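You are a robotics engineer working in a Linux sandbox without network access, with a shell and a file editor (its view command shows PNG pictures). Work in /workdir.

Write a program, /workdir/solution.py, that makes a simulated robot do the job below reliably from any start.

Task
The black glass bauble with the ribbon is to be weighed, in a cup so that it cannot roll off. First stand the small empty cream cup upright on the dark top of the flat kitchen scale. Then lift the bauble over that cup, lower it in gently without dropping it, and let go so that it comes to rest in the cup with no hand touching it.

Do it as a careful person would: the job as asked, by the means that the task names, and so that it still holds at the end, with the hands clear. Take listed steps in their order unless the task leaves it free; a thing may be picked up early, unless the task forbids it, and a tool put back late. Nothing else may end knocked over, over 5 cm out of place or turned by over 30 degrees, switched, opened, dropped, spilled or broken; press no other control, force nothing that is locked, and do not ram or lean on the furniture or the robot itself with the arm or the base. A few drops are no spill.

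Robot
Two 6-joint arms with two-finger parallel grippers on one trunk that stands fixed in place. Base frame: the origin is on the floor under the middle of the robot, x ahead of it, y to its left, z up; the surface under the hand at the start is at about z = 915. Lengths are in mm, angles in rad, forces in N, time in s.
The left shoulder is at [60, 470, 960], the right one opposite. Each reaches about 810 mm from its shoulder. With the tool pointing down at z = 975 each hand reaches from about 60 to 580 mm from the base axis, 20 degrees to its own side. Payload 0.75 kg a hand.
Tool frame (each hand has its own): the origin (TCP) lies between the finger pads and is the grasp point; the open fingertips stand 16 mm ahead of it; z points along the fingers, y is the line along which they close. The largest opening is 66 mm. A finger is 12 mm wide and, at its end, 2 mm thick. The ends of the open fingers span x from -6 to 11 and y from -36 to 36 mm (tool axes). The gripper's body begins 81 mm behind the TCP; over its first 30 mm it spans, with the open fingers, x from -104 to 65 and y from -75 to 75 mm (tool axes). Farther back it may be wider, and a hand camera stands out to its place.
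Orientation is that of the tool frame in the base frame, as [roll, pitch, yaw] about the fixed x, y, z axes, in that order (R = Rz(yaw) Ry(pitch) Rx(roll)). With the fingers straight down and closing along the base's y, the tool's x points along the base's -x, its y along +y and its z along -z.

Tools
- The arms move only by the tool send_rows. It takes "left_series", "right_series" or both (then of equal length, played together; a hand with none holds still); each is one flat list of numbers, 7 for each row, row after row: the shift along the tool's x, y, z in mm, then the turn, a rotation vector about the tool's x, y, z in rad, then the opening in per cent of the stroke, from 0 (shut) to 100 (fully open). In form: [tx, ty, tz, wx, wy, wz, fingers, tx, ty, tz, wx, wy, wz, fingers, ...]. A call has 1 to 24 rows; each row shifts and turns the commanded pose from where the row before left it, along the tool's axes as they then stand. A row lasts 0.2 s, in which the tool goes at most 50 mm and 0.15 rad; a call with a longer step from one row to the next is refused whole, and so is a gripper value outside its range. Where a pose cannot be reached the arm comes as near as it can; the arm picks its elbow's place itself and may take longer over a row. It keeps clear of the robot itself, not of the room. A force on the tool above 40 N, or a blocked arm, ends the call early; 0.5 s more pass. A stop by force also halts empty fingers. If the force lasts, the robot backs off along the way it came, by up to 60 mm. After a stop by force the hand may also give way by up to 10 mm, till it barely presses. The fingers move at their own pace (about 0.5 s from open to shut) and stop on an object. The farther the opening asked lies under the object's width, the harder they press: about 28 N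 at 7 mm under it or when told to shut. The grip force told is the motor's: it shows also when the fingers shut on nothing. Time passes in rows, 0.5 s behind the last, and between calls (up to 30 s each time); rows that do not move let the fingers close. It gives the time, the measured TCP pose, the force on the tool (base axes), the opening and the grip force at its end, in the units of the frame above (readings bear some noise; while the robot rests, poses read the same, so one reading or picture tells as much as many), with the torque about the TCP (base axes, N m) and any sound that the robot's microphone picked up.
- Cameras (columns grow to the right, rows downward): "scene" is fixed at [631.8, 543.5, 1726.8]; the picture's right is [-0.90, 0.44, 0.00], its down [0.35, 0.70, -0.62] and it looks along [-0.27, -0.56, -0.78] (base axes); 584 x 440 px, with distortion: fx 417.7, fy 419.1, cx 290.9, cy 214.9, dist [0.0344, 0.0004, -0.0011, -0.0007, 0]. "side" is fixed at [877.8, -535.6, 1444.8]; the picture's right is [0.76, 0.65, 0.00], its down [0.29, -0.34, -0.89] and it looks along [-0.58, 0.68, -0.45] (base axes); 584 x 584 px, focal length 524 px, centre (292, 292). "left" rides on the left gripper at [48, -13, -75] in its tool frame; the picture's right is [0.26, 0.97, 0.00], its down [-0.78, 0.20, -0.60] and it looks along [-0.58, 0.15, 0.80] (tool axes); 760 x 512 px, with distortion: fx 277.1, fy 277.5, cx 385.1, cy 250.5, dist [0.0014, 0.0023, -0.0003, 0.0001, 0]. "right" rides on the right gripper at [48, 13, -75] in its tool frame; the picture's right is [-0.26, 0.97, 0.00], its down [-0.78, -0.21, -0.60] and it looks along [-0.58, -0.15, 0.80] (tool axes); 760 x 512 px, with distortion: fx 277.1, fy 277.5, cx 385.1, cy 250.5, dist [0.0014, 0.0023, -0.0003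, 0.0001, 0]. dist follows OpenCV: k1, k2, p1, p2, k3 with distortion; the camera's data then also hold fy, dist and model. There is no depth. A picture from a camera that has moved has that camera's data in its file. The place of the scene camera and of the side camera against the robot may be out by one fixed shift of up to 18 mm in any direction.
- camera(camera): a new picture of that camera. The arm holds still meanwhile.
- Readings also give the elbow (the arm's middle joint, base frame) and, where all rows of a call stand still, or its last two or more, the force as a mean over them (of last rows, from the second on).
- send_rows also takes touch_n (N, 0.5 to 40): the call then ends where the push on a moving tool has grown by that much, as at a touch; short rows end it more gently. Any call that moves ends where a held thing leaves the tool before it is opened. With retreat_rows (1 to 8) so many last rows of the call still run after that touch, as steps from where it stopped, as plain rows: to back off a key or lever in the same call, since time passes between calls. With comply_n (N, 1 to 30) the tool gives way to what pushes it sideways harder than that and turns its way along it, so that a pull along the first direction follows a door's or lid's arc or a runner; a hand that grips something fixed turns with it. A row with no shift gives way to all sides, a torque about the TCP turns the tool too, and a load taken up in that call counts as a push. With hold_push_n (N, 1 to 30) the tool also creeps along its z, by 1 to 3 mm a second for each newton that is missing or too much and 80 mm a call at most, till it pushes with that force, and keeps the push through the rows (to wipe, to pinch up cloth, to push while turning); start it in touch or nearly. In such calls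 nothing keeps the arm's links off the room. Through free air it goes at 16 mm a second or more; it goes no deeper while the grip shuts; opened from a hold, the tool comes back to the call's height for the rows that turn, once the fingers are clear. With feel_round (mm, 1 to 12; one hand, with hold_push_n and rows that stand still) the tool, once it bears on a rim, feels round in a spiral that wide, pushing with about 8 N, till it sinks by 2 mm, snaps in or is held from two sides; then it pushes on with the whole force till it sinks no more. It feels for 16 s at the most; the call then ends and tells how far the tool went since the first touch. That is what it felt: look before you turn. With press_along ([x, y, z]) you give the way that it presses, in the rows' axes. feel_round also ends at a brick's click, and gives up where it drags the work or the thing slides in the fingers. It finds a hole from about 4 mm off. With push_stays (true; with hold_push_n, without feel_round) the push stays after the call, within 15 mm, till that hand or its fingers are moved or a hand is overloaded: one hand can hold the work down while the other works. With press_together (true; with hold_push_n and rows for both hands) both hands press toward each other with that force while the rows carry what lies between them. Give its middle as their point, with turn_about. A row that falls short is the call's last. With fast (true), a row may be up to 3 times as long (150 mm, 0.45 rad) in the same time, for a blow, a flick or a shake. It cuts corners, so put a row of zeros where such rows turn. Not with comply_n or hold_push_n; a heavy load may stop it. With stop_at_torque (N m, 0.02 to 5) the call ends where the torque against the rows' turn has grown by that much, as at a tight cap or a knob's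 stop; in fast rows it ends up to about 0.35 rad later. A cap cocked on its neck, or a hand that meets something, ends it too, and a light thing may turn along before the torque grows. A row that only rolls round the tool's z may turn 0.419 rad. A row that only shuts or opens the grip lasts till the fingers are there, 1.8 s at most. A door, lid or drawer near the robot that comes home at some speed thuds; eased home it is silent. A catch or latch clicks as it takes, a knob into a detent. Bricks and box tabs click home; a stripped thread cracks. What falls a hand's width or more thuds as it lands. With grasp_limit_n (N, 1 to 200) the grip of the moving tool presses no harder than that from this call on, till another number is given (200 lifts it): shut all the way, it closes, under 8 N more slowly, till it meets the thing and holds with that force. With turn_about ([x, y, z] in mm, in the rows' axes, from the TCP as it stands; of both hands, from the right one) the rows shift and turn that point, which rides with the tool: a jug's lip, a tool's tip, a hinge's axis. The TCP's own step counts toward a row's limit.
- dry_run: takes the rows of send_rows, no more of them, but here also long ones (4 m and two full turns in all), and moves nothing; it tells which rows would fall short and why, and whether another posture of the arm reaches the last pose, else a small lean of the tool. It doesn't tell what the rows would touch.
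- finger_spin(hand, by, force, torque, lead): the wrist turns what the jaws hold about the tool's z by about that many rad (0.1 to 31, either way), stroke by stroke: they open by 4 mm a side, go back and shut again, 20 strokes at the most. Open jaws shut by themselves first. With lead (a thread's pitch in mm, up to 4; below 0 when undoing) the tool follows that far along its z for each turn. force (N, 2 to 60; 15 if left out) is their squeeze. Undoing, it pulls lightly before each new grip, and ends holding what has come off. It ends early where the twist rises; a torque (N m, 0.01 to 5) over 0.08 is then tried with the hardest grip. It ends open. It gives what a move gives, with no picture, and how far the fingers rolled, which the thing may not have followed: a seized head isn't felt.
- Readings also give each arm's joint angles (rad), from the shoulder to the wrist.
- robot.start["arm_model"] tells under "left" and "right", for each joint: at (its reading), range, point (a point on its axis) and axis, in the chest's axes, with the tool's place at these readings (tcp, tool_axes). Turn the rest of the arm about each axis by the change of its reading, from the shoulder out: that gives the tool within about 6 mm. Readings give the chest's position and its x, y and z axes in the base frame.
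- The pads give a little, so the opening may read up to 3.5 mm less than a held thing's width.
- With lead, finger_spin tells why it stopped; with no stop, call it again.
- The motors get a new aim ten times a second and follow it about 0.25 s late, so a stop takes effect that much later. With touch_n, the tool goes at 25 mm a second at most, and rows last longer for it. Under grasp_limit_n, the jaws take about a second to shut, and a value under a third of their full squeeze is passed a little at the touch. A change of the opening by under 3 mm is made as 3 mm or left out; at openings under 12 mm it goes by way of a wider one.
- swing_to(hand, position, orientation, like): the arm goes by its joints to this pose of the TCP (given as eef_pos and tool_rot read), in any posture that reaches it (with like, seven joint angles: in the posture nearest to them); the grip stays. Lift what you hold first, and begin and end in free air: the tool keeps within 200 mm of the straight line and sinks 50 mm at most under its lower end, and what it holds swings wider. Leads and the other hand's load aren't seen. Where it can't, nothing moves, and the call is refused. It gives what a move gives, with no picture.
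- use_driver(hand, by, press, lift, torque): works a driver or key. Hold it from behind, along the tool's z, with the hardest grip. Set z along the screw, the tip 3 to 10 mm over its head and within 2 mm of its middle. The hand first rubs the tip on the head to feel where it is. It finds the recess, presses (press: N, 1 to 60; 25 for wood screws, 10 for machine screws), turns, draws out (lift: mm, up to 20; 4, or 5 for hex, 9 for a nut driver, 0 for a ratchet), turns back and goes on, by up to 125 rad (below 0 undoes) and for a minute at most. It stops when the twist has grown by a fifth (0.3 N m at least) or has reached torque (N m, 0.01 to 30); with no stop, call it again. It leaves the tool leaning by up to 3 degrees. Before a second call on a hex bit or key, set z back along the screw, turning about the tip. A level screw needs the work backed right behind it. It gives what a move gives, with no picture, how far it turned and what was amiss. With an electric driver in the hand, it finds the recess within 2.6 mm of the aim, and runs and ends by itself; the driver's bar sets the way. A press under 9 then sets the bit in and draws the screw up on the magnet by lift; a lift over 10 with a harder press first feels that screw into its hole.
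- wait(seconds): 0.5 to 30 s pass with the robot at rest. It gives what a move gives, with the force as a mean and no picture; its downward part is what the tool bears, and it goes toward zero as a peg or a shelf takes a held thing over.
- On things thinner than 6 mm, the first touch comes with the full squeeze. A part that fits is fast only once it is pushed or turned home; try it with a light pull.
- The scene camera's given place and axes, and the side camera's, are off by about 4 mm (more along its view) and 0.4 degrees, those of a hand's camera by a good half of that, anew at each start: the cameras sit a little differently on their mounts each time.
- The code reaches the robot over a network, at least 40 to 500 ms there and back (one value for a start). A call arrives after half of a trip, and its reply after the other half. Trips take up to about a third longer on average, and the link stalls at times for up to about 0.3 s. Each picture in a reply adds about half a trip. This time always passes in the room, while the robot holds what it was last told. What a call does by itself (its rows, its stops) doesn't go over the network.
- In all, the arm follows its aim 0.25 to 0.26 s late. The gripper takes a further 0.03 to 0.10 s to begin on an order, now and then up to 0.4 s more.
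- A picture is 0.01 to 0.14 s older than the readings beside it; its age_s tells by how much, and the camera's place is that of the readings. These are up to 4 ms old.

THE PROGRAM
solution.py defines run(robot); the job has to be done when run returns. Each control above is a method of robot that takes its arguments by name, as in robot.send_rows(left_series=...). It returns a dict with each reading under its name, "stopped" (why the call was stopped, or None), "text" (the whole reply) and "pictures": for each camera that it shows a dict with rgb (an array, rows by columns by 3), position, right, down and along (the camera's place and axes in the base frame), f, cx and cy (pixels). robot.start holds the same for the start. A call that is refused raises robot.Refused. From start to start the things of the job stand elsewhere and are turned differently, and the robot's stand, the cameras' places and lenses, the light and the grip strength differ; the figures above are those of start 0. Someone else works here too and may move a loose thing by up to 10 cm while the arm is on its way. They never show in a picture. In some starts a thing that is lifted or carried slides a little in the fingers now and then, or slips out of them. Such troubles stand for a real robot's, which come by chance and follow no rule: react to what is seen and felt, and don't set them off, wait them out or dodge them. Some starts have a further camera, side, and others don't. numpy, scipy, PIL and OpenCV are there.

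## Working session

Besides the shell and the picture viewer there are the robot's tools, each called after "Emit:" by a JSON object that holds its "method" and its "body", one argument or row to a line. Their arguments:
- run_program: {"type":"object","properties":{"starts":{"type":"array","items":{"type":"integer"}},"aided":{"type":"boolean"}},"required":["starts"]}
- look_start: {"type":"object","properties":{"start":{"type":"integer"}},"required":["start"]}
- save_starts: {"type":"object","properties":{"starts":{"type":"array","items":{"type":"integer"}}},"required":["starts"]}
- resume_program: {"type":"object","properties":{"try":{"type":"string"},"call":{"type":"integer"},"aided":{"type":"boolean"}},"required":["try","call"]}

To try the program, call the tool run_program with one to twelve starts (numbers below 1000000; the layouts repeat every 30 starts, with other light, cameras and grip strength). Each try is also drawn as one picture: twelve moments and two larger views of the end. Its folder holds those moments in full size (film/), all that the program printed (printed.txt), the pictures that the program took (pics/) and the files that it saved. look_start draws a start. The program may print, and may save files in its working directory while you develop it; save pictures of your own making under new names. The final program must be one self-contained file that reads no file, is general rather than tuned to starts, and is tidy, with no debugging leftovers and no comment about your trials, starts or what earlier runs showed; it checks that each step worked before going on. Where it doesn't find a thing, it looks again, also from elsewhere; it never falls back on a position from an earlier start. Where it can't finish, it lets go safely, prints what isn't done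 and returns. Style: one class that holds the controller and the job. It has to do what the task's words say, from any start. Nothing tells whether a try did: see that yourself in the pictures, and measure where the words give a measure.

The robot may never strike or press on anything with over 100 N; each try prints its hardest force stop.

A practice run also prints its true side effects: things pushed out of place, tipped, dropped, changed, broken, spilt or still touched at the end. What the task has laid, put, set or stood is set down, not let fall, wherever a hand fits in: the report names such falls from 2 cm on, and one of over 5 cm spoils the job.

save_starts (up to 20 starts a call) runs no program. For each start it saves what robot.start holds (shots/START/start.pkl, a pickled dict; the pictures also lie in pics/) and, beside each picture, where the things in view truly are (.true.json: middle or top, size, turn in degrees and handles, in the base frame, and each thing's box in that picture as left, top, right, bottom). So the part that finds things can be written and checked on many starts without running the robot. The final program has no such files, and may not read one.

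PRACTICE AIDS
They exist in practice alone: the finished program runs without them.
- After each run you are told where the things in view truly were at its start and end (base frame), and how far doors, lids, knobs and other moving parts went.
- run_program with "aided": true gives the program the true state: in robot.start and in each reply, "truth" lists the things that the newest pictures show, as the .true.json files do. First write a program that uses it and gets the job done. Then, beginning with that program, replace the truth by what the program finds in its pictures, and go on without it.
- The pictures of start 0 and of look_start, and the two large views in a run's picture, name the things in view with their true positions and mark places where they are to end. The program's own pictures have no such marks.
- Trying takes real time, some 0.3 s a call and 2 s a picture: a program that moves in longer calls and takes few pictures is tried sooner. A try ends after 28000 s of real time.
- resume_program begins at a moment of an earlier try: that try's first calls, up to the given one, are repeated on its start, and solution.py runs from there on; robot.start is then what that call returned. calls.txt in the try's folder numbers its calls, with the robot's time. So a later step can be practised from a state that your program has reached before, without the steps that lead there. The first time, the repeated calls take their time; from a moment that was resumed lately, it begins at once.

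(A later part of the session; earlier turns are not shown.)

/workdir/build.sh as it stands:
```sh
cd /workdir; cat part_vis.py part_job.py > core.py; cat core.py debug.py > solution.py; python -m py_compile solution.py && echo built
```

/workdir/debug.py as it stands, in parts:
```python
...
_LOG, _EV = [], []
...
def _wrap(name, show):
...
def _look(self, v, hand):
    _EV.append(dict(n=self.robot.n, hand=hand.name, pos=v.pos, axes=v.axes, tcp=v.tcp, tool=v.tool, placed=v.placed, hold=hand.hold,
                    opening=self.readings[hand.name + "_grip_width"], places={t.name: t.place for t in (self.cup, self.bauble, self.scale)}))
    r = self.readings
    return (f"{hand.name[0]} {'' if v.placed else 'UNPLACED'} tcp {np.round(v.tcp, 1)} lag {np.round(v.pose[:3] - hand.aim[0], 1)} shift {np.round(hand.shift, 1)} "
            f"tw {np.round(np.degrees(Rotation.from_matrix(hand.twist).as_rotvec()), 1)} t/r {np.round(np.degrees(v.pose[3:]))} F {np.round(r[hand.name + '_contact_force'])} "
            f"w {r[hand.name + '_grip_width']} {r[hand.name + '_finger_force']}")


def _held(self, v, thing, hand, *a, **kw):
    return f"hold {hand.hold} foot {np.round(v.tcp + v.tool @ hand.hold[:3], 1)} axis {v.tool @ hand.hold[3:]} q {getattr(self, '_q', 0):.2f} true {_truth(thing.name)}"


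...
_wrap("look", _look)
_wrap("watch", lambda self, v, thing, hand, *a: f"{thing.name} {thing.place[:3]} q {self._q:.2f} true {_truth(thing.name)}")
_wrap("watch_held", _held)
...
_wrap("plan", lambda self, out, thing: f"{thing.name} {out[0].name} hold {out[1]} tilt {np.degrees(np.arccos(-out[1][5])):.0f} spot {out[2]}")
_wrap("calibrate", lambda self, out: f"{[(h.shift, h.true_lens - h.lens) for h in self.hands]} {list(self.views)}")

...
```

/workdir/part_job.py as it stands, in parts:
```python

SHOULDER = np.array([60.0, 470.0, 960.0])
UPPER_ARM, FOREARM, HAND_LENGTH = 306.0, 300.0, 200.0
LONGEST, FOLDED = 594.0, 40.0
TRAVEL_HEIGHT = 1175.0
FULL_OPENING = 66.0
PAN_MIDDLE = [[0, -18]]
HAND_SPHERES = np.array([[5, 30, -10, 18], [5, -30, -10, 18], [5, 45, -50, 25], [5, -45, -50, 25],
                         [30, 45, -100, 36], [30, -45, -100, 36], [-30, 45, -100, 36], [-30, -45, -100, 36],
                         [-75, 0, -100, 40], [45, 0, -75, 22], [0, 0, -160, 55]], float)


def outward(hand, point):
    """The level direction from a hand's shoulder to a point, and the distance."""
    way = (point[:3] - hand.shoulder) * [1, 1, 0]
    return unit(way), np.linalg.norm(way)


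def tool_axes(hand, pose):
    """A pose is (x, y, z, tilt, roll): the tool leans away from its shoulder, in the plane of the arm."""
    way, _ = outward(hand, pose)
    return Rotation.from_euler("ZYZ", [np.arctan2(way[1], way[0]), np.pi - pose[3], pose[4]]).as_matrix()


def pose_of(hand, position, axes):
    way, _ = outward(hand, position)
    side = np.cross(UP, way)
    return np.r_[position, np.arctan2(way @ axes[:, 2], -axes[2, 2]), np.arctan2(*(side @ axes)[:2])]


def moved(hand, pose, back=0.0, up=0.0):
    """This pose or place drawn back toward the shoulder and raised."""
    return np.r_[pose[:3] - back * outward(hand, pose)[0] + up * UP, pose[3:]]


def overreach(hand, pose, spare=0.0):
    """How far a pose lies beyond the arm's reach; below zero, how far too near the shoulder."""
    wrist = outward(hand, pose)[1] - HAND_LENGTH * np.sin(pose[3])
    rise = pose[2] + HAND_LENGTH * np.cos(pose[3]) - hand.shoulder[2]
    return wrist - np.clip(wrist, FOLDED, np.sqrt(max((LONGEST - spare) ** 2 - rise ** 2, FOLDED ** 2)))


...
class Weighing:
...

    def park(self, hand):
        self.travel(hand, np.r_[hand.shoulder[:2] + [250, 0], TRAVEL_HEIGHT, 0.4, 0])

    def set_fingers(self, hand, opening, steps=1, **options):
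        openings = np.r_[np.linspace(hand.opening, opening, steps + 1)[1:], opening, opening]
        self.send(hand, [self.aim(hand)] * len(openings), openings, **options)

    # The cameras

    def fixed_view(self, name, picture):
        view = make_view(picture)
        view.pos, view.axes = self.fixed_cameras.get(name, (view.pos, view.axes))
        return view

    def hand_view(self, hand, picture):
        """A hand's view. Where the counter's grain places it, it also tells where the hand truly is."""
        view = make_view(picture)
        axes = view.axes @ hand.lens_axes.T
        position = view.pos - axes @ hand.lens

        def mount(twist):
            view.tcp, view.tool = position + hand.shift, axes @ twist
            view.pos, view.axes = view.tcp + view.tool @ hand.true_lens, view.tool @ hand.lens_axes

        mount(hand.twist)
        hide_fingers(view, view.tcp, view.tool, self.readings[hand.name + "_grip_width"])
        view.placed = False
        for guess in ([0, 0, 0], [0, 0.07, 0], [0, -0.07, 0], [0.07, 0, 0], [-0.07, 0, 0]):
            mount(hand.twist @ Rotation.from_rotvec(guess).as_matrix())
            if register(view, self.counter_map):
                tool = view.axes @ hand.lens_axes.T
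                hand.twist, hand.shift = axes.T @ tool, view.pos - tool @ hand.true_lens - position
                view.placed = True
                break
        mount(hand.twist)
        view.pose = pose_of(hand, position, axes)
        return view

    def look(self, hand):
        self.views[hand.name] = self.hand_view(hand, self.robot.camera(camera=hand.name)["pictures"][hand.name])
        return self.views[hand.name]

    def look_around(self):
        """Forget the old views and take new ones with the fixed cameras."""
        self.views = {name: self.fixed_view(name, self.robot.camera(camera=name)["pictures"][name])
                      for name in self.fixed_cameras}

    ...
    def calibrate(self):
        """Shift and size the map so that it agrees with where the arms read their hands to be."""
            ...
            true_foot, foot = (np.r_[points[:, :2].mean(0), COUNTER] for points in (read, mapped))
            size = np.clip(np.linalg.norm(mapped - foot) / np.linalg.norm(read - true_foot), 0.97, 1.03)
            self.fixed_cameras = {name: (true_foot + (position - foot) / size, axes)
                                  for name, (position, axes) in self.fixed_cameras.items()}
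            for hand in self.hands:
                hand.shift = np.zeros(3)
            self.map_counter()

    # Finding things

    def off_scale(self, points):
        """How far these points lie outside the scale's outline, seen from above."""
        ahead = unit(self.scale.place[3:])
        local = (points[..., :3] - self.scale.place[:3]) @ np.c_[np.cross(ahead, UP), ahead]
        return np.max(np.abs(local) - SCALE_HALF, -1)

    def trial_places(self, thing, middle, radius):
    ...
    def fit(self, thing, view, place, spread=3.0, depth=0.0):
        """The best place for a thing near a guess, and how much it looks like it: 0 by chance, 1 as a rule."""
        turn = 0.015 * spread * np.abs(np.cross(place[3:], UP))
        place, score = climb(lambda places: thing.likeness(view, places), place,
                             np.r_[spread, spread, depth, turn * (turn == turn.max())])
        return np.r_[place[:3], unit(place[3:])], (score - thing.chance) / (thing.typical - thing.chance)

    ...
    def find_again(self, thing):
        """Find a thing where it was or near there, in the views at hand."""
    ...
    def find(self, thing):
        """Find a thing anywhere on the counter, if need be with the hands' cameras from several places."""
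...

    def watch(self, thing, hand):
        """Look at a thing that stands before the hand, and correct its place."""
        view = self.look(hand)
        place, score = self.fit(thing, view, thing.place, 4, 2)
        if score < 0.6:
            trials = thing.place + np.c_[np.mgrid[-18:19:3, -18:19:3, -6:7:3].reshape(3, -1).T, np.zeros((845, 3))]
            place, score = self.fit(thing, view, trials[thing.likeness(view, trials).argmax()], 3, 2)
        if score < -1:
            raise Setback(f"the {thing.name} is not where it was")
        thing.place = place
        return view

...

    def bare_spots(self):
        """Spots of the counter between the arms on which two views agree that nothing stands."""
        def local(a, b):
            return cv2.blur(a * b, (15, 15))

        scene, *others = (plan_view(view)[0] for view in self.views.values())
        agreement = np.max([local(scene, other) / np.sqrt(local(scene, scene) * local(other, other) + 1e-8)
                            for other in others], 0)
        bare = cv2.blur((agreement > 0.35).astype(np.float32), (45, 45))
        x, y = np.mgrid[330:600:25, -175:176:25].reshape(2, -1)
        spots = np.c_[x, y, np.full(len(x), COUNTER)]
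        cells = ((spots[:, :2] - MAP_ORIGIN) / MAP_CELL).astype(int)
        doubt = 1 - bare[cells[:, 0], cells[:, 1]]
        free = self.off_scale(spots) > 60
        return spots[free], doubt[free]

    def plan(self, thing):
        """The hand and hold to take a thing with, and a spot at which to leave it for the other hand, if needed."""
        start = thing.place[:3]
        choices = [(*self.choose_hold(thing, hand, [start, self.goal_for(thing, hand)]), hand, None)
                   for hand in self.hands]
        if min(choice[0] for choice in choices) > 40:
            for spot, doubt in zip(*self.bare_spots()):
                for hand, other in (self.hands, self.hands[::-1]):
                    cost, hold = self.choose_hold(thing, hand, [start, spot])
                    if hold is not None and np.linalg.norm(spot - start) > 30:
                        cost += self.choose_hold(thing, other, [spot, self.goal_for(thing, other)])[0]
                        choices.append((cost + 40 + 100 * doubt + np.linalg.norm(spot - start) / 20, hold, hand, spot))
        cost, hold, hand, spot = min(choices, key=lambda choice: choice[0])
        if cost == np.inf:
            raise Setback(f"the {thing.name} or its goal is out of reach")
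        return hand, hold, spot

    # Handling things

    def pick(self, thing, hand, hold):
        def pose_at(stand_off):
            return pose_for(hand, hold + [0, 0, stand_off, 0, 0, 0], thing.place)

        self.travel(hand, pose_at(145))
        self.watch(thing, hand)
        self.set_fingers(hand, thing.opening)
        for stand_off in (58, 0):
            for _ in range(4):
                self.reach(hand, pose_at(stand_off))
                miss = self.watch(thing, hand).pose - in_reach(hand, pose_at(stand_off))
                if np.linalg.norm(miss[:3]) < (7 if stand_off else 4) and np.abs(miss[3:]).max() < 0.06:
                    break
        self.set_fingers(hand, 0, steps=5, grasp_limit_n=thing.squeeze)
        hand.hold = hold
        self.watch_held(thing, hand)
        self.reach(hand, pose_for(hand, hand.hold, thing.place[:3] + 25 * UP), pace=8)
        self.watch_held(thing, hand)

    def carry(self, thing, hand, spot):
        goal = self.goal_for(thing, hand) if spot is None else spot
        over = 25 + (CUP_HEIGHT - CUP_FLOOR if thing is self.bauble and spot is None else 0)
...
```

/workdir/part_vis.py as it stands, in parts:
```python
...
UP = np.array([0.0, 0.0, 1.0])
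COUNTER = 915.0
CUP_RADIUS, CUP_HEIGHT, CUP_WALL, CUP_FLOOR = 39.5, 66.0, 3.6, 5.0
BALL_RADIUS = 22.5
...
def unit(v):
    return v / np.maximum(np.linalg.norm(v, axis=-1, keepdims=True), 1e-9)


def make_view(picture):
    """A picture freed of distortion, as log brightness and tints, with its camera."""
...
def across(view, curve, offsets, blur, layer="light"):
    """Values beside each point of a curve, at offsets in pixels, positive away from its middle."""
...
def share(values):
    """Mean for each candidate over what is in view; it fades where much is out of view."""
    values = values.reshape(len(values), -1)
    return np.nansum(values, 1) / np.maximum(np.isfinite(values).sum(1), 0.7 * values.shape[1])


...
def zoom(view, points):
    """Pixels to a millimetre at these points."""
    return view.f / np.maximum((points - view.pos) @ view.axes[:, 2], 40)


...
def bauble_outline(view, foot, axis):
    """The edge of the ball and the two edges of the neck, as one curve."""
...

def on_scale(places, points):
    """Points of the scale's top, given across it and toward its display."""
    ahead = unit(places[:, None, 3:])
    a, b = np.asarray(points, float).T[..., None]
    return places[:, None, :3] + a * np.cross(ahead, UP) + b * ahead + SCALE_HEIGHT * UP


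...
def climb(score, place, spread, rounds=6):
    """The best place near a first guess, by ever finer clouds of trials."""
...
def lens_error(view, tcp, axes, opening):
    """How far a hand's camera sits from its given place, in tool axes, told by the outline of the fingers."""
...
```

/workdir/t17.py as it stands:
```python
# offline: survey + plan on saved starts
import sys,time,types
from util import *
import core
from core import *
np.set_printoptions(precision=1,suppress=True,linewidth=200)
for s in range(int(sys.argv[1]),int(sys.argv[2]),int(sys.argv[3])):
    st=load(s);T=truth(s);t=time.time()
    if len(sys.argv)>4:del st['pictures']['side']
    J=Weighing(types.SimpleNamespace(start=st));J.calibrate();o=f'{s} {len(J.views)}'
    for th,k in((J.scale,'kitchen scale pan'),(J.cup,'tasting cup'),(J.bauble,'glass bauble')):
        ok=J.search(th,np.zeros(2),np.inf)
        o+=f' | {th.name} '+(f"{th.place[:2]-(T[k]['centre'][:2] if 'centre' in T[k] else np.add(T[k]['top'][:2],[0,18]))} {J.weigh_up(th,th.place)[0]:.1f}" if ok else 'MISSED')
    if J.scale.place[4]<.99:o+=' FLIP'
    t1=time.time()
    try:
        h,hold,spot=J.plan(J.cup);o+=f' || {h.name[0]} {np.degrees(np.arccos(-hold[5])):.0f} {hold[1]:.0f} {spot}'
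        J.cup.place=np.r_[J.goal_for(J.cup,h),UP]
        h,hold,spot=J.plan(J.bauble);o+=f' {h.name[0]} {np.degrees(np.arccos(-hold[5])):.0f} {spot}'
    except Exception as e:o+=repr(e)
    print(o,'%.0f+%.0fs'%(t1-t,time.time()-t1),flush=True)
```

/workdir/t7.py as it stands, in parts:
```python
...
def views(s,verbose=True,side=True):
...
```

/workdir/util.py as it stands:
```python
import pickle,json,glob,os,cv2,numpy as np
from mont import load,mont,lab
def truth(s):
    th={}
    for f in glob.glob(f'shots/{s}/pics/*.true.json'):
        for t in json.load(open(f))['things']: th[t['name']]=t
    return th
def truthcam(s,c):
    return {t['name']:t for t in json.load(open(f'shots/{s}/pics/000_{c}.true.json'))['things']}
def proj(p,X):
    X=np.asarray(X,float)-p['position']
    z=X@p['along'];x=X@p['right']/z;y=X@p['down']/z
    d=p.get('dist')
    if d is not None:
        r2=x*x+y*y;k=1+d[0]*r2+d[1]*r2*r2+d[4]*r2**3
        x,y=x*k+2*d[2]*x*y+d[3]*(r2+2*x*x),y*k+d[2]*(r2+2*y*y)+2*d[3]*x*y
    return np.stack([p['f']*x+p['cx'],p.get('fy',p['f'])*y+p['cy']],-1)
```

View /workdir/v/a.png

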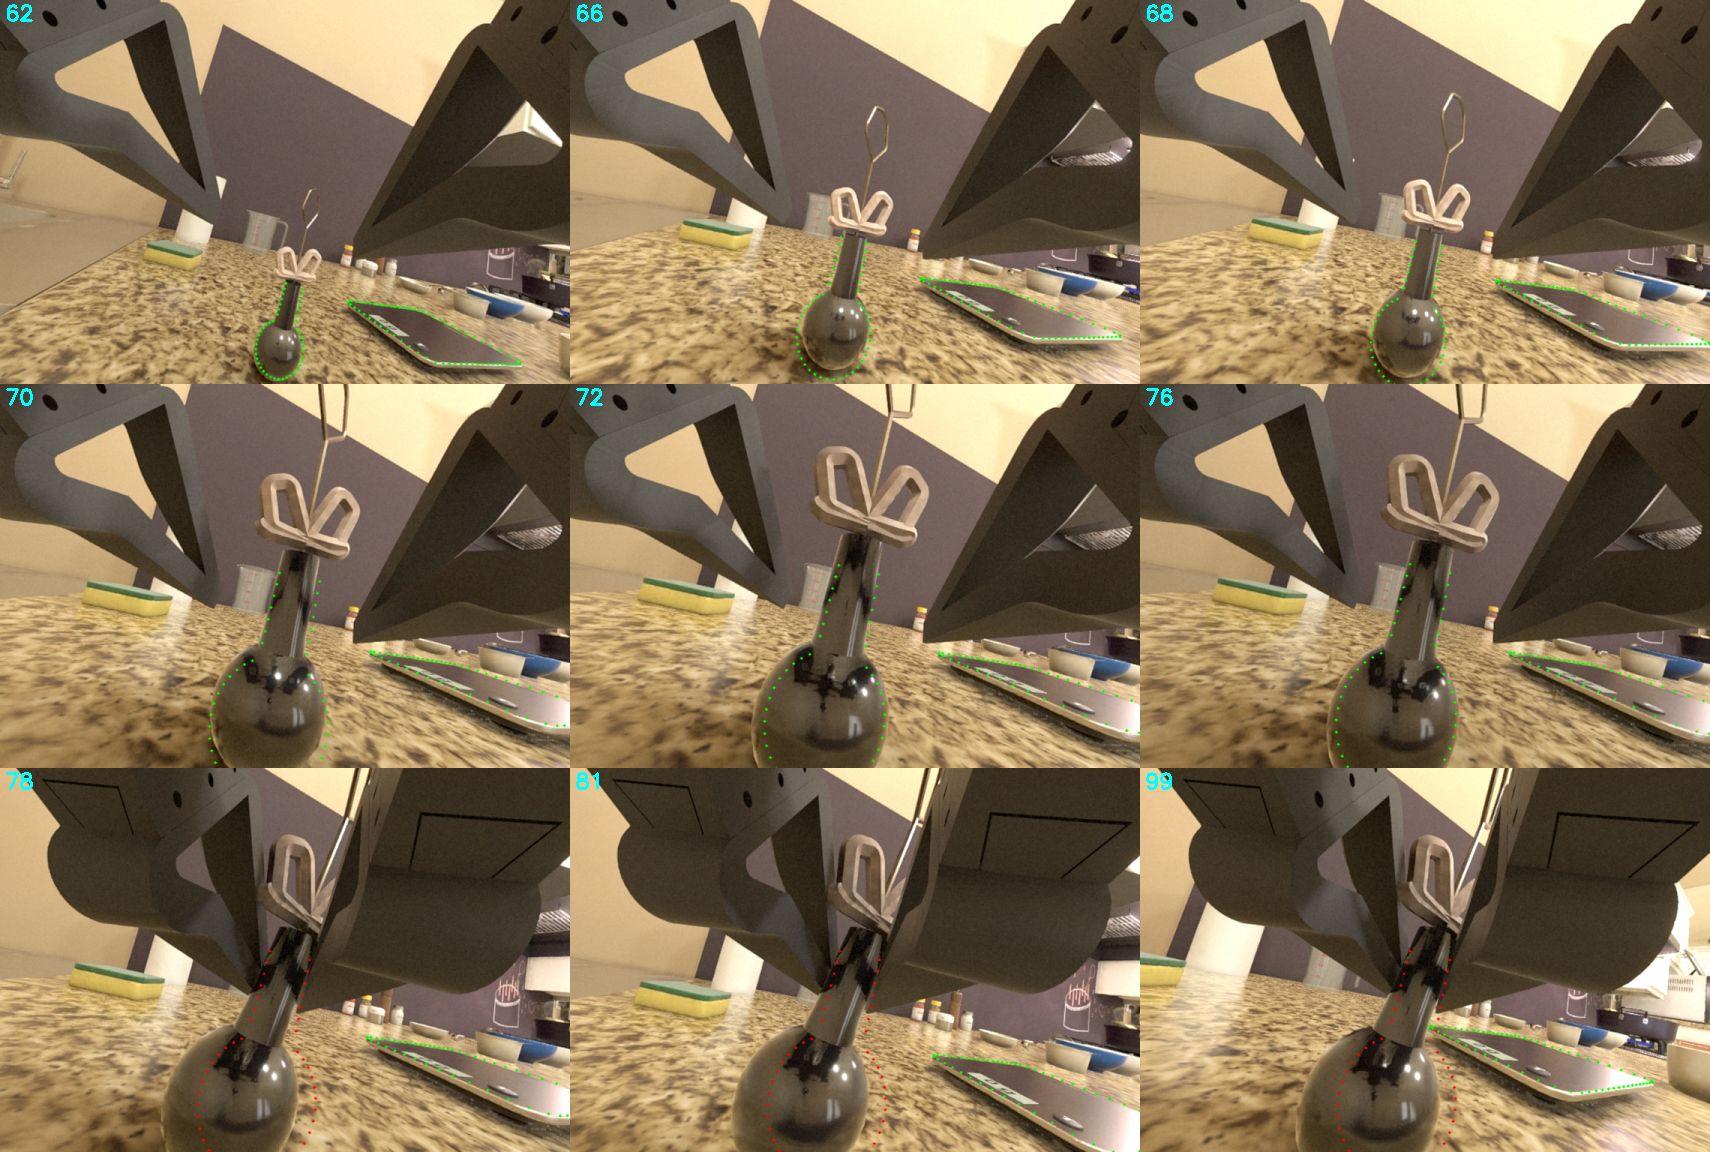

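```bash
cd /workdir && cp part_job.py old_job_v1.py && python - <<'E'
s=open('part_vis.py').read()
s=s.replace('''def on_scale(places, points):''','''def bauble_edges(view, places, width):
    """How well the outline lies on edges, at a tolerance in millimetres: for views from close by."""
    foot, axis = places[:, :3], unit(places[:, 3:])
    k = width * zoom(view, foot + 30 * axis)
    within, beyond = across(view, bauble_outline(view, foot, axis), [-k, k], 0.4 * np.median(k))
    step = np.tanh((beyond - within) / 0.3)
    return 0.75 * share(step[:, 7:39]) + 0.25 * share(np.abs(step[:, np.r_[0:7, 39:46]]))


def on_scale(places, points):''')
open('part_vis.py','w').write(s)
old=open('old_job_v1.py').read()
def between(a,b): return old[old.index(a):old.index(b)]
cams=between('    # The cameras','    # Finding things')
finding=between('    # Finding things','    def watch(self')
bare=between('    def bare_spots','    def plan(self')
new='''
SHOULDER = np.array([60.0, 470.0, 960.0])
LINKS = UPPER_ARM, FOREARM, HAND_LENGTH = np.array([306.0, 300.0, 200.0])
EASY_SPAN, LONGEST_SPAN, FOLDED = 550.0, 580.0, 40.0
# The joints are: base, shoulder, elbow, wrist, roll. Friction keeps them at least this far from their aim.
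LAG_BACKWARD, LAG_FORWARD = np.array([[0, 18, 5, 2, 2], [0, 2, 0, 0, 2]]) / 1000
LAG_BLOCKED = -0.032
TRAVEL_HEIGHT = 1175.0
FULL_OPENING = 66.0
PAN_MIDDLE = [[0, -18]]
HAND_SPHERES = np.array([[5, 30, -10, 18], [5, -30, -10, 18], [5, 45, -50, 25], [5, -45, -50, 25],
                         [30, 45, -100, 36], [30, -45, -100, 36], [-30, 45, -100, 36], [-30, -45, -100, 36],
                         [-75, 0, -100, 40], [45, 0, -75, 22], [0, 0, -160, 55]], float)


def outward(hand, point):
    """The level direction from a hand's shoulder to a point, and the distance."""
    x, y = point[:2] - hand.shoulder[:2]
    distance = np.hypot(x, y)
    return np.array([x, y, 0]) / distance, distance


def tool_axes(hand, pose):
    """A pose is (x, y, z, tilt, roll): the tool leans away from its shoulder, in the plane of the arm."""
    way, _ = outward(hand, pose)
    tilt, roll = pose[3:]
    under, side = -np.cos(tilt) * way - np.sin(tilt) * UP, np.array([-way[1], way[0], 0])
    return np.array([np.cos(roll) * under + np.sin(roll) * side, np.cos(roll) * side - np.sin(roll) * under,
                     np.sin(tilt) * way - np.cos(tilt) * UP]).T


def pose_of(hand, position, axes):
    way, _ = outward(hand, position)
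    side = np.cross(UP, way)
    return np.r_[position, np.arctan2(way @ axes[:, 2], -axes[2, 2]), np.arctan2(*(side @ axes)[:2])]


def wrist_of(hand, pose):
    """How far the wrist lies out from the shoulder and above it."""
    return (outward(hand, pose)[1] - HAND_LENGTH * np.sin(pose[3]),
            pose[2] + HAND_LENGTH * np.cos(pose[3]) - hand.shoulder[2])


def joints_of(hand, pose):
    way, _ = outward(hand, pose)
    out, rise = wrist_of(hand, pose)
    bend = np.arccos(np.clip((out ** 2 + rise ** 2 - UPPER_ARM ** 2 - FOREARM ** 2) / (2 * UPPER_ARM * FOREARM), -1, 1))
    lean = np.arctan2(out, rise) - np.arctan2(FOREARM * np.sin(bend), UPPER_ARM + FOREARM * np.cos(bend))
    return np.array([np.arctan2(way[1], way[0]), lean, bend, np.pi - pose[3] - lean - bend, pose[4]])


def arm_points(hand, joints):
    """The elbow, the wrist and the TCP."""
    slopes = np.cumsum(joints[1:4])[:, None]
    way = np.array([np.cos(joints[0]), np.sin(joints[0]), 0])
    return hand.shoulder + np.cumsum(LINKS[:, None] * (np.sin(slopes) * way + np.cos(slopes) * UP), 0)


def pose_at(hand, joints):
    return np.r_[arm_points(hand, joints)[2], np.pi - joints[1:4].sum(), joints[4]]


def moved(hand, pose, back=0.0, up=0.0):
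    """This pose or place drawn back toward the shoulder and raised."""
    return np.r_[pose[:3] - back * outward(hand, pose)[0] + up * UP, pose[3:]]


def swung(hand, pose, up):
    """This pose raised by the shoulder alone."""
    return pose_at(hand, joints_of(hand, pose) - [0, up / outward(hand, pose)[1], 0, 0, 0])


def overreach(hand, pose, span):
    """How far a pose lies beyond the arm's reach; below zero, how far too near the shoulder."""
    out, rise = wrist_of(hand, pose)
    return out - min(max(out, FOLDED), np.sqrt(max(span ** 2 - rise ** 2, FOLDED ** 2)))


def in_reach(hand, pose, span=LONGEST_SPAN):
    return moved(hand, pose, back=overreach(hand, pose, span))


def arm_spheres(hand, pose):
    """The hand and the arm at a pose, as rows of centre and radius."""
    elbow, wrist, tcp = arm_points(hand, joints_of(hand, pose))
    links = np.r_[np.linspace(wrist, elbow, 7), np.linspace(elbow, hand.shoulder, 7)]
    return np.r_[np.c_[tcp + HAND_SPHERES[:, :3] @ tool_axes(hand, pose).T, HAND_SPHERES[:, 3]],
                 np.c_[links, np.full(len(links), 40)]]


def thing_spheres(thing, foot):
    return np.c_[foot[:3] + thing.spheres[:, :1] * UP, thing.spheres[:, 1]]


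def room_between(spheres, others):
    apart = np.linalg.norm(spheres[:, None, :3] - others[:, :3], axis=-1)
    return np.min(apart - spheres[:, 3:] - others[:, 3])


def upward(tilt):
    """The upward direction in the frame of a tool with this tilt."""
    return -np.array([np.sin(tilt), 0, np.cos(tilt)])


def hold_for(thing, tilt, side):
    """A hold is the thing's foot and axis in the tool's frame: here when taken with this tilt, on this side."""
    return np.r_[thing.grip_point * [1, -side, 1] - thing.grip_height * upward(tilt), upward(tilt)]


def ball_hold(hold, tilt):
    """The hold of an upright bauble with the same ball, for a tool with this tilt."""
    return np.r_[hold[:3] + BALL_RADIUS * (hold[3:] - upward(tilt)), upward(tilt)]


def pose_for(hand, hold, foot):
    """The pose, as the arm reads it, at which a thing that is held so stands upright at this foot."""
    anchor, axis = hand.twist @ hold[:3], hand.twist @ hold[3:]
    pose = np.r_[foot[:3], np.arccos(-axis[2]), np.arctan2(axis[1], -axis[0])]
    for _ in range(3):
        pose[:3] = foot[:3] - hand.shift - tool_axes(hand, pose) @ anchor
    return pose


class Setback(Exception):
    """A step did not work out."""


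class Weighing:
    """Drives both arms by sight, and stands the cup on the scale and the bauble in the cup."""

    def __init__(self, robot):
        self.robot = robot
        self.readings = robot.start
        self.scale = SimpleNamespace(
            name="scale", likeness=scale_likeness, chance=2.8, typical=4.5, place=None)
        self.cup = SimpleNamespace(
            name="cup", likeness=cup_likeness, chance=3.5, typical=5.5, place=None,
            spheres=np.array([[22, 42], [46, 44]]), tilts=np.radians([25, 30, 35, 40, 45, 50]), sides=(1, -1),
            grip_point=np.array([5, CUP_RADIUS - CUP_WALL / 2 - 1, 2]), grip_height=CUP_HEIGHT - 8,
            opening=44, widths=(3, 13), squeeze=200, parting=30)
        self.bauble = SimpleNamespace(
            name="bauble", likeness=bauble_likeness, chance=2.5, typical=4.0, place=None,
            spheres=np.array([[22, 24], [60, 20], [100, 26], [135, 20], [165, 20]]),
            tilts=np.radians([66, 70]), sides=(0,), grip_point=np.array([5, 0, 6]), grip_height=58,
            opening=FULL_OPENING, widths=(10, 24), squeeze=15, parting=28)
        self.hands = [self.make_hand("left", 1), self.make_hand("right", -1)]
        self.views = {}
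        self.fixed_cameras = {}
        self.counter_map = None

    # The arms

    def make_hand(self, name, side):
        hand = SimpleNamespace(name=name, side=side, shoulder=SHOULDER * [1, side, 1], shift=np.zeros(3),
                               twist=np.eye(3), hold=None)
        hand.command = position, axes = self.read(hand)
        hand.opening = self.width(hand)
        view = make_view(self.robot.start["pictures"][name])
        hand.lens, hand.lens_axes = (view.pos - position) @ axes, axes.T @ view.axes
        hand.true_lens = hand.lens + lens_error(view, position, axes, hand.opening)
        return hand

    def read(self, hand):
        return (np.array(self.readings[hand.name + "_eef_pos"], float),
                Rotation.from_euler("xyz", self.readings[hand.name + "_tool_rot"]).as_matrix())

    def width(self, hand):
        return self.readings[hand.name + "_grip_width"]

    def pose(self, hand):
        return pose_of(hand, *self.read(hand))

    def joints(self, hand):
        return joints_of(hand, self.pose(hand))

    def aim(self, hand):
        return joints_of(hand, pose_of(hand, *hand.command))

    def lag(self, hand):
        return self.joints(hand) - self.aim(hand)

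    def send(self, hand, aims, openings=None, **options):
        """Command these joint angles, one set to a row."""
        rows = []
        for aim, opening in zip(aims, [hand.opening] * len(aims) if openings is None else openings):
            (position, axes), pose = hand.command, pose_at(hand, aim)
            hand.command, hand.opening = (pose[:3], tool_axes(hand, pose)), opening
            rows.append(np.r_[(pose[:3] - position) @ axes, Rotation.from_matrix(axes.T @ hand.command[1]).as_rotvec(),
                              min(100 * opening / FULL_OPENING, 100)])
        for first in range(0, len(rows), 24):
            series = np.ravel(rows[first:first + 24]).tolist()
            self.readings = self.robot.send_rows(**{hand.name + "_series": series}, **options)
            if self.readings["stopped"]:
                hand.command = self.read(hand)
                raise Setback(f"the {hand.name} arm was stopped: {self.readings['stopped']}")

    def glide(self, hand, stations, pace):
        """Move the aim through these joint angles, the TCP by about `pace` mm a row."""
        aims = [self.aim(hand)]
        for station in stations:
            way, turn = pose_at(hand, station) - pose_at(hand, aims[-1]), abs(station[0] - aims[-1][0])
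            steps = int(max(np.linalg.norm(way[:3]) / pace, (turn + np.abs(way[3:]).sum()) / 0.12)) + 1
            aims += list(np.linspace(aims[-1], station, steps + 1)[1:])
        self.send(hand, aims[1:])

    def drive(self, hand, *stations, pace=25.0):
        """Go through these poses in straight lines, rather too high than too low."""
        poses = [self.pose(hand)]
        for station in stations:
            poses += list(np.linspace(poses[-1], station, int(np.linalg.norm(station - poses[-1]) / pace) + 2)[1:])
        lag = np.array([0, max(self.lag(hand)[1], LAG_BACKWARD[1]), 0, 0, 0])
        self.glide(hand, [joints_of(hand, in_reach(hand, pose)) - lag for pose in poses[1:]], 1.3 * pace)

    def reach(self, hand, pose, tolerance=2.0, pace=15.0):
        """Bring the reading to a pose nearby, joint by joint against their friction."""
        goal = joints_of(hand, in_reach(hand, pose))
        radius = outward(hand, pose)[1]
        levers = np.array([radius, radius, 400, HAND_LENGTH, 150])
        stuck = np.zeros(5, bool)
        for _ in range(7):
            joints, lag = self.joints(hand), self.lag(hand)
            miss = goal - joints
            off = np.abs(miss) * levers > tolerance
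            if not off.any():
                break
            lag = np.where(miss < 0, np.maximum(lag, LAG_BACKWARD), np.minimum(lag, LAG_FORWARD))
            aim = goal - lag + stuck * np.sign(miss) * 2 / levers
            self.glide(hand, [np.where(off, aim, self.aim(hand))], pace)
            stuck = off & ((self.joints(hand) - joints) * np.sign(miss) < 0.3 * np.abs(miss))
            if self.lag(hand)[1] < LAG_BLOCKED:
                raise Setback(f"something is in the way of the {hand.name} hand")

    def lift(self, hand, height):
        self.reach(hand, swung(hand, self.pose(hand), height), pace=8)

    def lower(self, hand, depth, step):
        """Swing down from the shoulder, step by step. Tells whether something bears the hand before that depth."""
        bottom, radius = self.pose(hand)[2] - depth, outward(hand, self.pose(hand))[1]
        free = LAG_BLOCKED + 7 / radius
        while (height := self.pose(hand)[2]) > bottom + 2:
            slack = max(self.lag(hand)[1] - LAG_FORWARD[1], 0)
            self.glide(hand, [self.aim(hand) + [0, slack + np.clip(height - bottom, 4, step) / radius, 0, 0, 0]], 5)
            if self.lag(hand)[1] < free - 7 / radius:
                self.glide(hand, [self.aim(hand) + [0, self.lag(hand)[1] - free, 0, 0, 0]], 5)
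                return True
            if self.pose(hand)[2] < height - 3:
                free = self.lag(hand)[1]
        return False

    def travel(self, hand, pose):
        """Take an empty hand to a pose, over the top of everything on the counter."""
        start = self.pose(hand)
        if np.linalg.norm((pose - start)[:3]) > 30:
            overhead = [in_reach(hand, np.r_[p[:2], max(p[2], TRAVEL_HEIGHT), p[3:]], EASY_SPAN) for p in (start, pose)]
            self.drive(hand, *overhead, pose, pace=33)

    def park(self, hand):
        self.travel(hand, np.r_[hand.shoulder[:2] + [250, 0], TRAVEL_HEIGHT, 0.4, 0])

    def set_fingers(self, hand, opening, steps=1, **options):
        if abs(opening - hand.opening) > 1:
            openings = np.r_[np.linspace(hand.opening, opening, steps + 1)[1:], opening, opening]
            self.send(hand, [self.aim(hand)] * len(openings), openings, **options)

'''+cams.replace('self.readings[hand.name + "_grip_width"]','self.width(hand)').replace('''        view.pose = pose_of(hand, position, axes)
''','')+finding+'''    def watch(self, thing, hand, close=False):
        """Look at a thing that stands before the hand, and correct its place."""
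        view = self.look(hand)
        if close and thing is self.cup:
            return
        if close:
            place, score = thing.place, 0
            for width, spread in ((2.5, 3), (0.8, 1)):
                place, score = climb(lambda places: bauble_edges(view, places, width), place, [spread] * 3 + [0] * 3)
            self._q = score
            if score < 0.3:
                raise Setback(f"the {thing.name} is not where it was")
            thing.place = place
            return
        place, score = self.fit(thing, view, thing.place, 4)
        if score < 0.6:
            trials = thing.place + np.c_[np.mgrid[-21:22:3, -21:22:3].reshape(2, -1).T, np.zeros((225, 4))]
            place, score = self.fit(thing, view, trials[thing.likeness(view, trials).argmax()])
        if score < 0.25:
            raise Setback(f"the {thing.name} is not where it was")
        thing.place = place

    def holds(self, thing, hand):
        return hand.opening == 0 and thing.widths[0] < self.width(hand) < thing.widths[1]

    def watch_held(self, thing, hand):
        """Check that the hand has the thing, and correct how it is held."""
        view = self.look(hand)
        if not self.holds(thing, hand):
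            raise Setback(f"the {thing.name} is not in the hand")
        if thing is self.bauble:
            pinch = view.tcp + view.tool @ thing.grip_point

            def places(centres):
                axes = unit(pinch - centres)
                return np.c_[centres - BALL_RADIUS * axes, axes]

            centre = view.tcp + view.tool @ (hand.hold[:3] + BALL_RADIUS * hand.hold[3:])
            for width, spread in ((3, 4), (0.8, 1)):
                centre, score = climb(lambda centres: bauble_edges(view, places(centres), width), centre, [spread] * 3)
            self._q = score
            if score > 0.3:
                hand.hold[:3] = (centre - view.tcp) @ view.tool - BALL_RADIUS * hand.hold[3:]
        return view

    # Planning

    def goal_for(self, thing, hand):
        """Where the thing's foot is to come to rest."""
        if thing is self.bauble:
            return moved(hand, self.cup.place[:3], back=-4, up=CUP_FLOOR)
        middle = on_scale(self.scale.place[None], PAN_MIDDLE)[0, 0]
        pull = np.zeros(3)
        for way, distance in (outward(each, middle) for each in self.hands):
            pull -= way * np.clip(distance - 670, 0, 22) * (distance < 730)
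        return middle + unit(pull) * min(np.linalg.norm(pull), 22)

    def reaches(self, hand, hold, foot):
        return overreach(hand, pose_for(hand, hold, foot), EASY_SPAN) == 0

    def hold_in_cup(self, hand, hold):
        """The bauble's hold for going into the cup, with the fingers as steep as the arm's reach allows."""
        holds = [ball_hold(hold, tilt) for tilt in np.radians(np.arange(52, 66, 2))]
        return next((hold for hold in holds if self.reaches(hand, hold, self.goal_for(self.bauble, hand))), holds[-1])

    def choose_hold(self, thing, hand, start, spot):
        """The cost and the hold with which this hand best takes the thing from a start to a spot, or else its goal."""
        other = self.bauble if thing is self.cup else self.cup
        end = self.goal_for(thing, hand) if spot is None else spot
        into_cup = thing is self.bauble and spot is None
        choices = [(np.inf, None)]
        for tilt in thing.tilts:
            for side in thing.sides:
                hold = hold_for(thing, tilt, side)
                stations = [(hold, start), (self.hold_in_cup(hand, hold) if into_cup else hold, end)]
                if all(self.reaches(hand, *station) for station in stations):
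                    room = np.inf if other.place is None else min(
                        room_between(np.r_[arm_spheres(hand, pose_for(hand, each, foot)), thing_spheres(thing, foot)],
                                     thing_spheres(other, other.place)) for each, foot in stations[:2 - into_cup])
                    cost = np.degrees(tilt - thing.tilts[0]) + 2 * max(50 - room, 0) + 3 * (side == hand.side)
                    choices.append((cost, hold))
        return min(choices, key=lambda choice: choice[0])

'''+bare+'''    def plan(self, thing):
        """The hand and hold to take a thing with, and a spot at which to leave it for the other hand, if needed."""
        start = thing.place[:3]
        choices = [(*self.choose_hold(thing, hand, start, None), hand, None) for hand in self.hands]
        if min(choice[0] for choice in choices) > 40:
            for spot, doubt in zip(*self.bare_spots()):
                for hand, other in (self.hands, self.hands[::-1]):
                    cost = self.choose_hold(thing, other, spot, None)[0]
                    if cost < np.inf and np.linalg.norm(spot - start) > 30:
                        first, hold = self.choose_hold(thing, hand, start, spot)
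                        cost += first + 40 + 100 * doubt + np.linalg.norm(spot - start) / 20
                        choices.append((cost, hold, hand, spot))
        cost, hold, hand, spot = min(choices, key=lambda choice: choice[0])
        if cost == np.inf:
            raise Setback(f"the {thing.name} or its goal is out of reach")
        return hand, hold, spot

    # Handling things

    def home_in(self, hand, wanted, check, tolerance):
        """Go to a pose that each look corrects, till the hand is there."""
        for _ in range(4):
            self.reach(hand, wanted(), tolerance / 2)
            check()
            miss = self.pose(hand) - in_reach(hand, wanted())
            if np.linalg.norm(miss[:3]) < tolerance and np.abs(miss[3:]).max() < tolerance / 100:
                break

    def pick(self, thing, hand, hold):
        def before(stand_off):
            return pose_for(hand, hold + [0, 0, stand_off, 0, 0, 0], thing.place)

        self.travel(hand, before(145))
        self.set_fingers(hand, thing.opening)
        self.watch(thing, hand)
        self.home_in(hand, lambda: before(58), lambda: self.watch(thing, hand), 7)
        self.home_in(hand, lambda: before(0), lambda: self.watch(thing, hand, close=True), 4)
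        view = self.views[hand.name]
        hand.hold = np.r_[(thing.place[:3] - view.tcp) @ view.tool, UP @ view.tool]
        self.set_fingers(hand, 0, steps=6, grasp_limit_n=thing.squeeze)
        self.watch_held(thing, hand)
        self.lift(hand, 30)
        self.watch_held(thing, hand)

    def carry(self, thing, hand, spot):
        """Take the held thing to a spot, or else to its goal, and lower it till it stands."""
        into_cup = thing is self.bauble and spot is None
        over = 25 + into_cup * (CUP_HEIGHT - CUP_FLOOR)

        def goal():
            return self.goal_for(thing, hand) if spot is None else spot

        def hold():
            return self.hold_in_cup(hand, hand.hold) if into_cup else hand.hold

        def above(height):
            return swung(hand, pose_for(hand, hold(), goal()), height)

        def check():
            view = self.watch_held(thing, hand)
            if into_cup:
                place, score = self.fit(self.cup, view, self.cup.place)
                if score > 0.2:
                    self.cup.place = place

        level = max(COUNTER + 45, thing.place[2] + 30)
        near = moved(hand, goal(), back=95, up=over)
        feet = np.r_[thing.place[:2], level], np.r_[near[:2], level], near
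        self.drive(hand, *(pose_for(hand, hold(), foot) for foot in feet), pace=15)
        if spot is None:
            self.look_around()
        self.watch_held(thing, hand)
        if spot is None and not self.find_again(self.cup if into_cup else self.scale):
            raise Setback(f"the place for the {thing.name} is gone")
        self.home_in(hand, lambda: above(over), check, 5)
        if into_cup:
            self.lower(hand, self.pose(hand)[2] - above(45)[2], 20)
            self.home_in(hand, lambda: above(45), check, 5)
        self.lower(hand, self.pose(hand)[2] - above(10)[2], 20)
        self.watch_held(thing, hand)
        self.lower(hand, self.pose(hand)[2] - above(-8)[2], 4)
        self.watch_held(thing, hand)
        thing.place = np.r_[goal(), UP]

    def let_go(self, thing, hand):
        """Open the fingers a little, draw them back the way they point, and open them wide."""
        self.set_fingers(hand, max(thing.parting, hand.opening), steps=6)
        hand.hold = None
        self.look(hand)
        self.lift(hand, 5)
        pose = self.pose(hand)
        self.drive(hand, pose - 145 * np.r_[tool_axes(hand, pose)[:, 2], 0, 0], pace=12)
        self.set_fingers(hand, FULL_OPENING)

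    def move(self, thing):
        hand, hold, spot = self.plan(thing)
        for other in self.hands:
            if other is not hand:
                self.park(other)
        try:
            self.pick(thing, hand, hold)
            self.carry(thing, hand, spot)
        finally:
            self.let_go(thing, hand)
            self.look_around()
            self.look(hand)
        return spot is None

    def run(self):
        self.calibrate()
        for thing in (self.scale, self.cup, self.bauble):
            self.find(thing)
        for thing in (self.cup, self.bauble):
            for _ in range(4):
                try:
                    self.find(thing)
                    if self.move(thing):
                        break
                except Setback as trouble:
                    print(trouble)
            if thing is self.cup:
                self.find(thing)
        for hand in self.hands:
            self.park(hand)
        self.look_around()


def run(robot):
    Weighing(robot).run()
'''
open('part_job.py','w').write(new)
d=open('debug.py').read()
d=d.replace("lag {np.round(v.pose[:3] - hand.aim[0], 1)}","lag {np.round(1e3 * self.lag(hand)).astype(int)}").replace("np.degrees(v.pose[3:])","np.degrees(self.pose(hand)[3:])")
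d=d.replace("tcp=v.tcp, tool=v.tool, placed=v.placed, hold=hand.hold,","tcp=v.tcp, tool=v.tool, placed=v.placed, hold=None if hand.hold is None else hand.hold.copy(),")
d=d.replace('lambda self, v, thing, hand, *a: f"{thing.name} {thing.place[:3]}','lambda self, v, thing, hand, *a, **k: _upd(self, hand) or f"{thing.name} {thing.place[:3]}')
d=d.replace('''def _held(self, v, thing, hand, *a, **kw):
''','''def _upd(self, hand):
    _EV[-1].update(hold=None if hand.hold is None else hand.hold.copy(), places={t.name: t.place for t in (self.cup, self.bauble, self.scale)})


def _held(self, v, thing, hand, *a, **kw):
    _upd(self, hand)
''')
d=d.replace('''_wrap("calibrate"''','''_wrap("lower", lambda self, out, hand, depth, step: f"{depth:.1f} touch {out} z {self.pose(hand)[2]:.1f} lag {1e3 * self.lag(hand)[1]:.0f}")
_wrap("calibrate"''')
open('debug.py','w').write(d)
j=open('jl.py').read()
E
sh build.sh; (OMP_NUM_THREADS=1 timeout 550 python t17.py 0 30 2 > o0.txt & OMP_NUM_THREADS=1 timeout 550 python t17.py 1 30 2 > o1.txt; wait); cat o0.txt o1.txt | sort -n
```

```text
built
0 4 | scale [-0.7  0.9] 2.9 | cup [-2.7  0.1] 3.1 | bauble [2.4 4.1] 2.6 || r 25 -37 [380. -75. 915.] l 66 None 22+3s
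1 4 | scale [-6.9  2.9] 1.8 | cup [-6.   2.3] 2.8 | bauble [-1.8 13.1] 1.9 || r 25 37 None r 66 None 17+0s
2 4 | scale [-0.1  3. ] 2.7 | cup [-3.7  3.2] 3.1 | bauble [ 2.4 -1. ] 2.4 || r 30 -37 None l 66 None 16+0s
3 4 | scale [-0.2 -2.3] 3.3 | cup [-0.7 -6.2] 1.8 | bauble [-4.3 -5.3] 1.8 || l 35 37 None l 66 None 19+0s
4 4 | scale [3.1 1.6] 2.4 | cup [ 0.5 -0.9] 3.0 | bauble [-3.7 -0.5] 2.9 || l 30 37 None l 66 None 16+0s
5 4 | scale [ 6.3 -2.7] 2.3 | cup [ 7.9 -4.1] 3.2 | bauble [ 8.2 17.8] 1.9 || r 25 -37 None l 66 None 17+0s
6 4 | scale [-0.7  1.3] 2.9 | cup [1.5 2.5] 3.1 | bauble [-2.2  0.7] 2.2 || l 50 37 None l 66 None 20+0s
7 4 | scale [-0.6 -0.5] 2.4 | cup [-1.1 -3. ] 2.9 | bauble [-0.7 -0.8] 2.2 || r 25 -37 None l 66 None 17+0s
8 4 | scale [-5.   3.9] 3.2 | cup [-5.5  7.8] 3.1 | bauble [-6.1  4.8] 2.6 || l 25 37 None l 66 None 18+0s
9 4 | scale [-1.7 -3.3] 3.3 | cup [-5.  -1.3] 3.1 | bauble [-0.7 -1.8] 2.2 || r 25 -37 None l 66 None 17+0s
10 4 | scale [11.7 11.6] 2.6 | cup [ 9.4 10.6] 2.2 | bauble [12.2 13.2] 3.1Setback('the cup or its goal is out of reach') 18+2s
11 4 | scale [-0.3  6. ] 2.6 | cup [-1.6  9.2] 2.4 | bauble [-2.2  7.1] 2.2 || r 25 -37 None l 66 None 19+0s
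12 4 | scale [ 1.6 -5.1] 2.4 | cup [-0.2 -5.9] 3.2 | bauble [ 6.  -8.9] 2.5 || r 25 -37 None l 66 None 19+0s
13 4 | scale [-3.2 -0.8] 2.6 | cup [-1.  0.] 2.3 | bauble [-4.8 -1.6] 2.9 || r 45 -37 None l 66 None 18+0s
14 4 | scale [-1.3 -2.6] 3.3 | cup [-2.2 -0.3] 2.3 | bauble [-5.   7.9] 2.1 || r 35 -37 [355.  75. 915.] l 66 None 17+2s
15 4 | scale [3.4 1.3] 3.1 | cup [ 2.8 -0.7] 2.4 | bauble [4.1 6.2] 2.8 || l 50 37 None l 66 None 17+0s
16 4 | scale [1.2 3.2] 2.2 | cup [2.8 3.6] 2.5 | bauble [-0.5  3.7] 2.3 || r 50 -37 None l 66 [430.   0. 915.] 16+1s
17 4 | scale [-0.7  9.9] 3.3 | cup [-2.6  8.9] 3.1 | bauble [ 4.1 18.7] 2.6 || l 50 -37 None l 66 None 16+0s
18 4 | scale [-3.4 -4.2] 2.6 | cup [-4.3 -3.7] 3.4 | bauble [-1.  -2.9] 2.5 || r 50 -37 None l 66 None 18+0s
19 4 | scale [ 0.5 -1.3] 3.5 | cup [-0.7  0.5] 3.3 | bauble [ 1.3 -5.9] 1.8 || r 25 -37 [405. -75. 915.] l 66 None 18+3s
20 4 | scale [-2.1  4.8] 2.3 | cup [-5.4  7.9] 3.4 | bauble [-2.5 11.3] 0.8 || r 25 37 None l 66 None 15+0s
21 4 | scale [-1.9 -3.8] 1.9 | cup [-1.6 -2.5] 2.0 | bauble [-0.6 -3.8] 1.9 || r 30 -37 None l 66 [505. 100. 915.] 23+2s
22 4 | scale [-2.4 -1.5] 2.4 | cup [-3.1  1.2] 2.8 | bauble [-3.3 -1.4] 2.1 || r 30 37 None l 66 [380. 150. 915.] 13+1s
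23 4 | scale [ 1.8 -1.4] 2.6 | cup [ 3.7 -2.6] 3.2 | bauble [3.4 2.7] 2.2 || r 50 -37 None l 66 [405. 175. 915.] 15+1s
24 4 | scale [ 6.2 -0.6] 3.3 | cup [ 3.6 -6.5] 3.2 | bauble [ 0.  -3.5] 3.6 || r 25 -37 [ 405. -100.  915.] l 66 None 13+2s
25 4 | scale [-0.6  0.3] 3.1 | cup [-1.7 -2.5] 2.3 | bauble [1.9 0.2] 2.2 || r 25 -37 [355. -75. 915.] l 66 None 12+2s
26 4 | scale [-0.7  6.1] 2.1 | cup [0.4 5.6] 3.1 | bauble [-1.7  0.5] 2.4 || r 30 37 None l 66 [380.  75. 915.] 13+1s
27 4 | scale [ 21.4 -15.4] 2.6 | cup [ 20.9 -15.1] 3.5 | bauble [21.3 -7.7] 2.3 || r 40 37 None r 66 None 14+0s
28 4 | scale [1.7 2.8] 2.4 | cup [0.8 3.1] 3.5 | bauble [-2.2  3.8] 2.0 || r 35 -37 None l 66 [480. 125. 915.] 15+1s
29 4 | scale [-3.  -0.9] 3.0 | cup [-1.7 -3.1] 2.2 | bauble [ 0.9 -3.6] 2.3 || r 40 -37 [405. -75. 915.] l 66 None 13+2s
```

```bash
cd /workdir && python - <<'E'
s=open('part_job.py').read()
s=s.replace('''    def reaches(self, hand, hold, foot):
        return overreach(hand, pose_for(hand, hold, foot), EASY_SPAN) == 0

''','')
s=s.replace('''class Setback(Exception):''','''def strain(hand, hold, foot):
    """How far the arm must stretch beyond what is easy to have a thing at this foot; infinite where it cannot."""
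    beyond = overreach(hand, pose_for(hand, hold, foot), EASY_SPAN)
    return beyond if 0 <= beyond < 22 else np.inf


class Setback(Exception):''')
s=s.replace('''        holds = [ball_hold(hold, tilt) for tilt in np.radians(np.arange(52, 66, 2))]
        return next((hold for hold in holds if self.reaches(hand, hold, self.goal_for(self.bauble, hand))), holds[-1])
''','''        goal = self.goal_for(self.bauble, hand)
        return min((ball_hold(hold, tilt) for tilt in np.radians(np.arange(52, 64, 2))),
                   key=lambda each: strain(hand, each, goal))
''')
s=s.replace('''                if all(self.reaches(hand, *station) for station in stations):
''','''                cost = np.degrees(tilt - thing.tilts[0]) + sum(2 * strain(hand, *station) for station in stations)
                if cost < np.inf:
''')
s=s.replace('''                    cost = np.degrees(tilt - thing.tilts[0]) + 2 * max(50 - room, 0) + 3 * (side == hand.side)
                    choices.append((cost, hold))''','''                    choices.append((cost + 2 * max(50 - room, 0) + 3 * (side == hand.side), hold))''')
s=s.replace("EASY_SPAN, LONGEST_SPAN, FOLDED = 550.0, 580.0, 40.0","EASY_SPAN, LONGEST_SPAN, FOLDED = 548.0, 582.0, 40.0")
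open('part_job.py','w').write(s)
E
sh build.sh; OMP_NUM_THREADS=1 python t17.py 10 11 1
```

```text
built
10 4 | scale [11.7 11.6] 2.6 | cup [ 9.4 10.6] 2.2 | bauble [12.2 13.2] 3.1 || r 25 -37 [405. -75. 915.] l 66 None 14+2s
```

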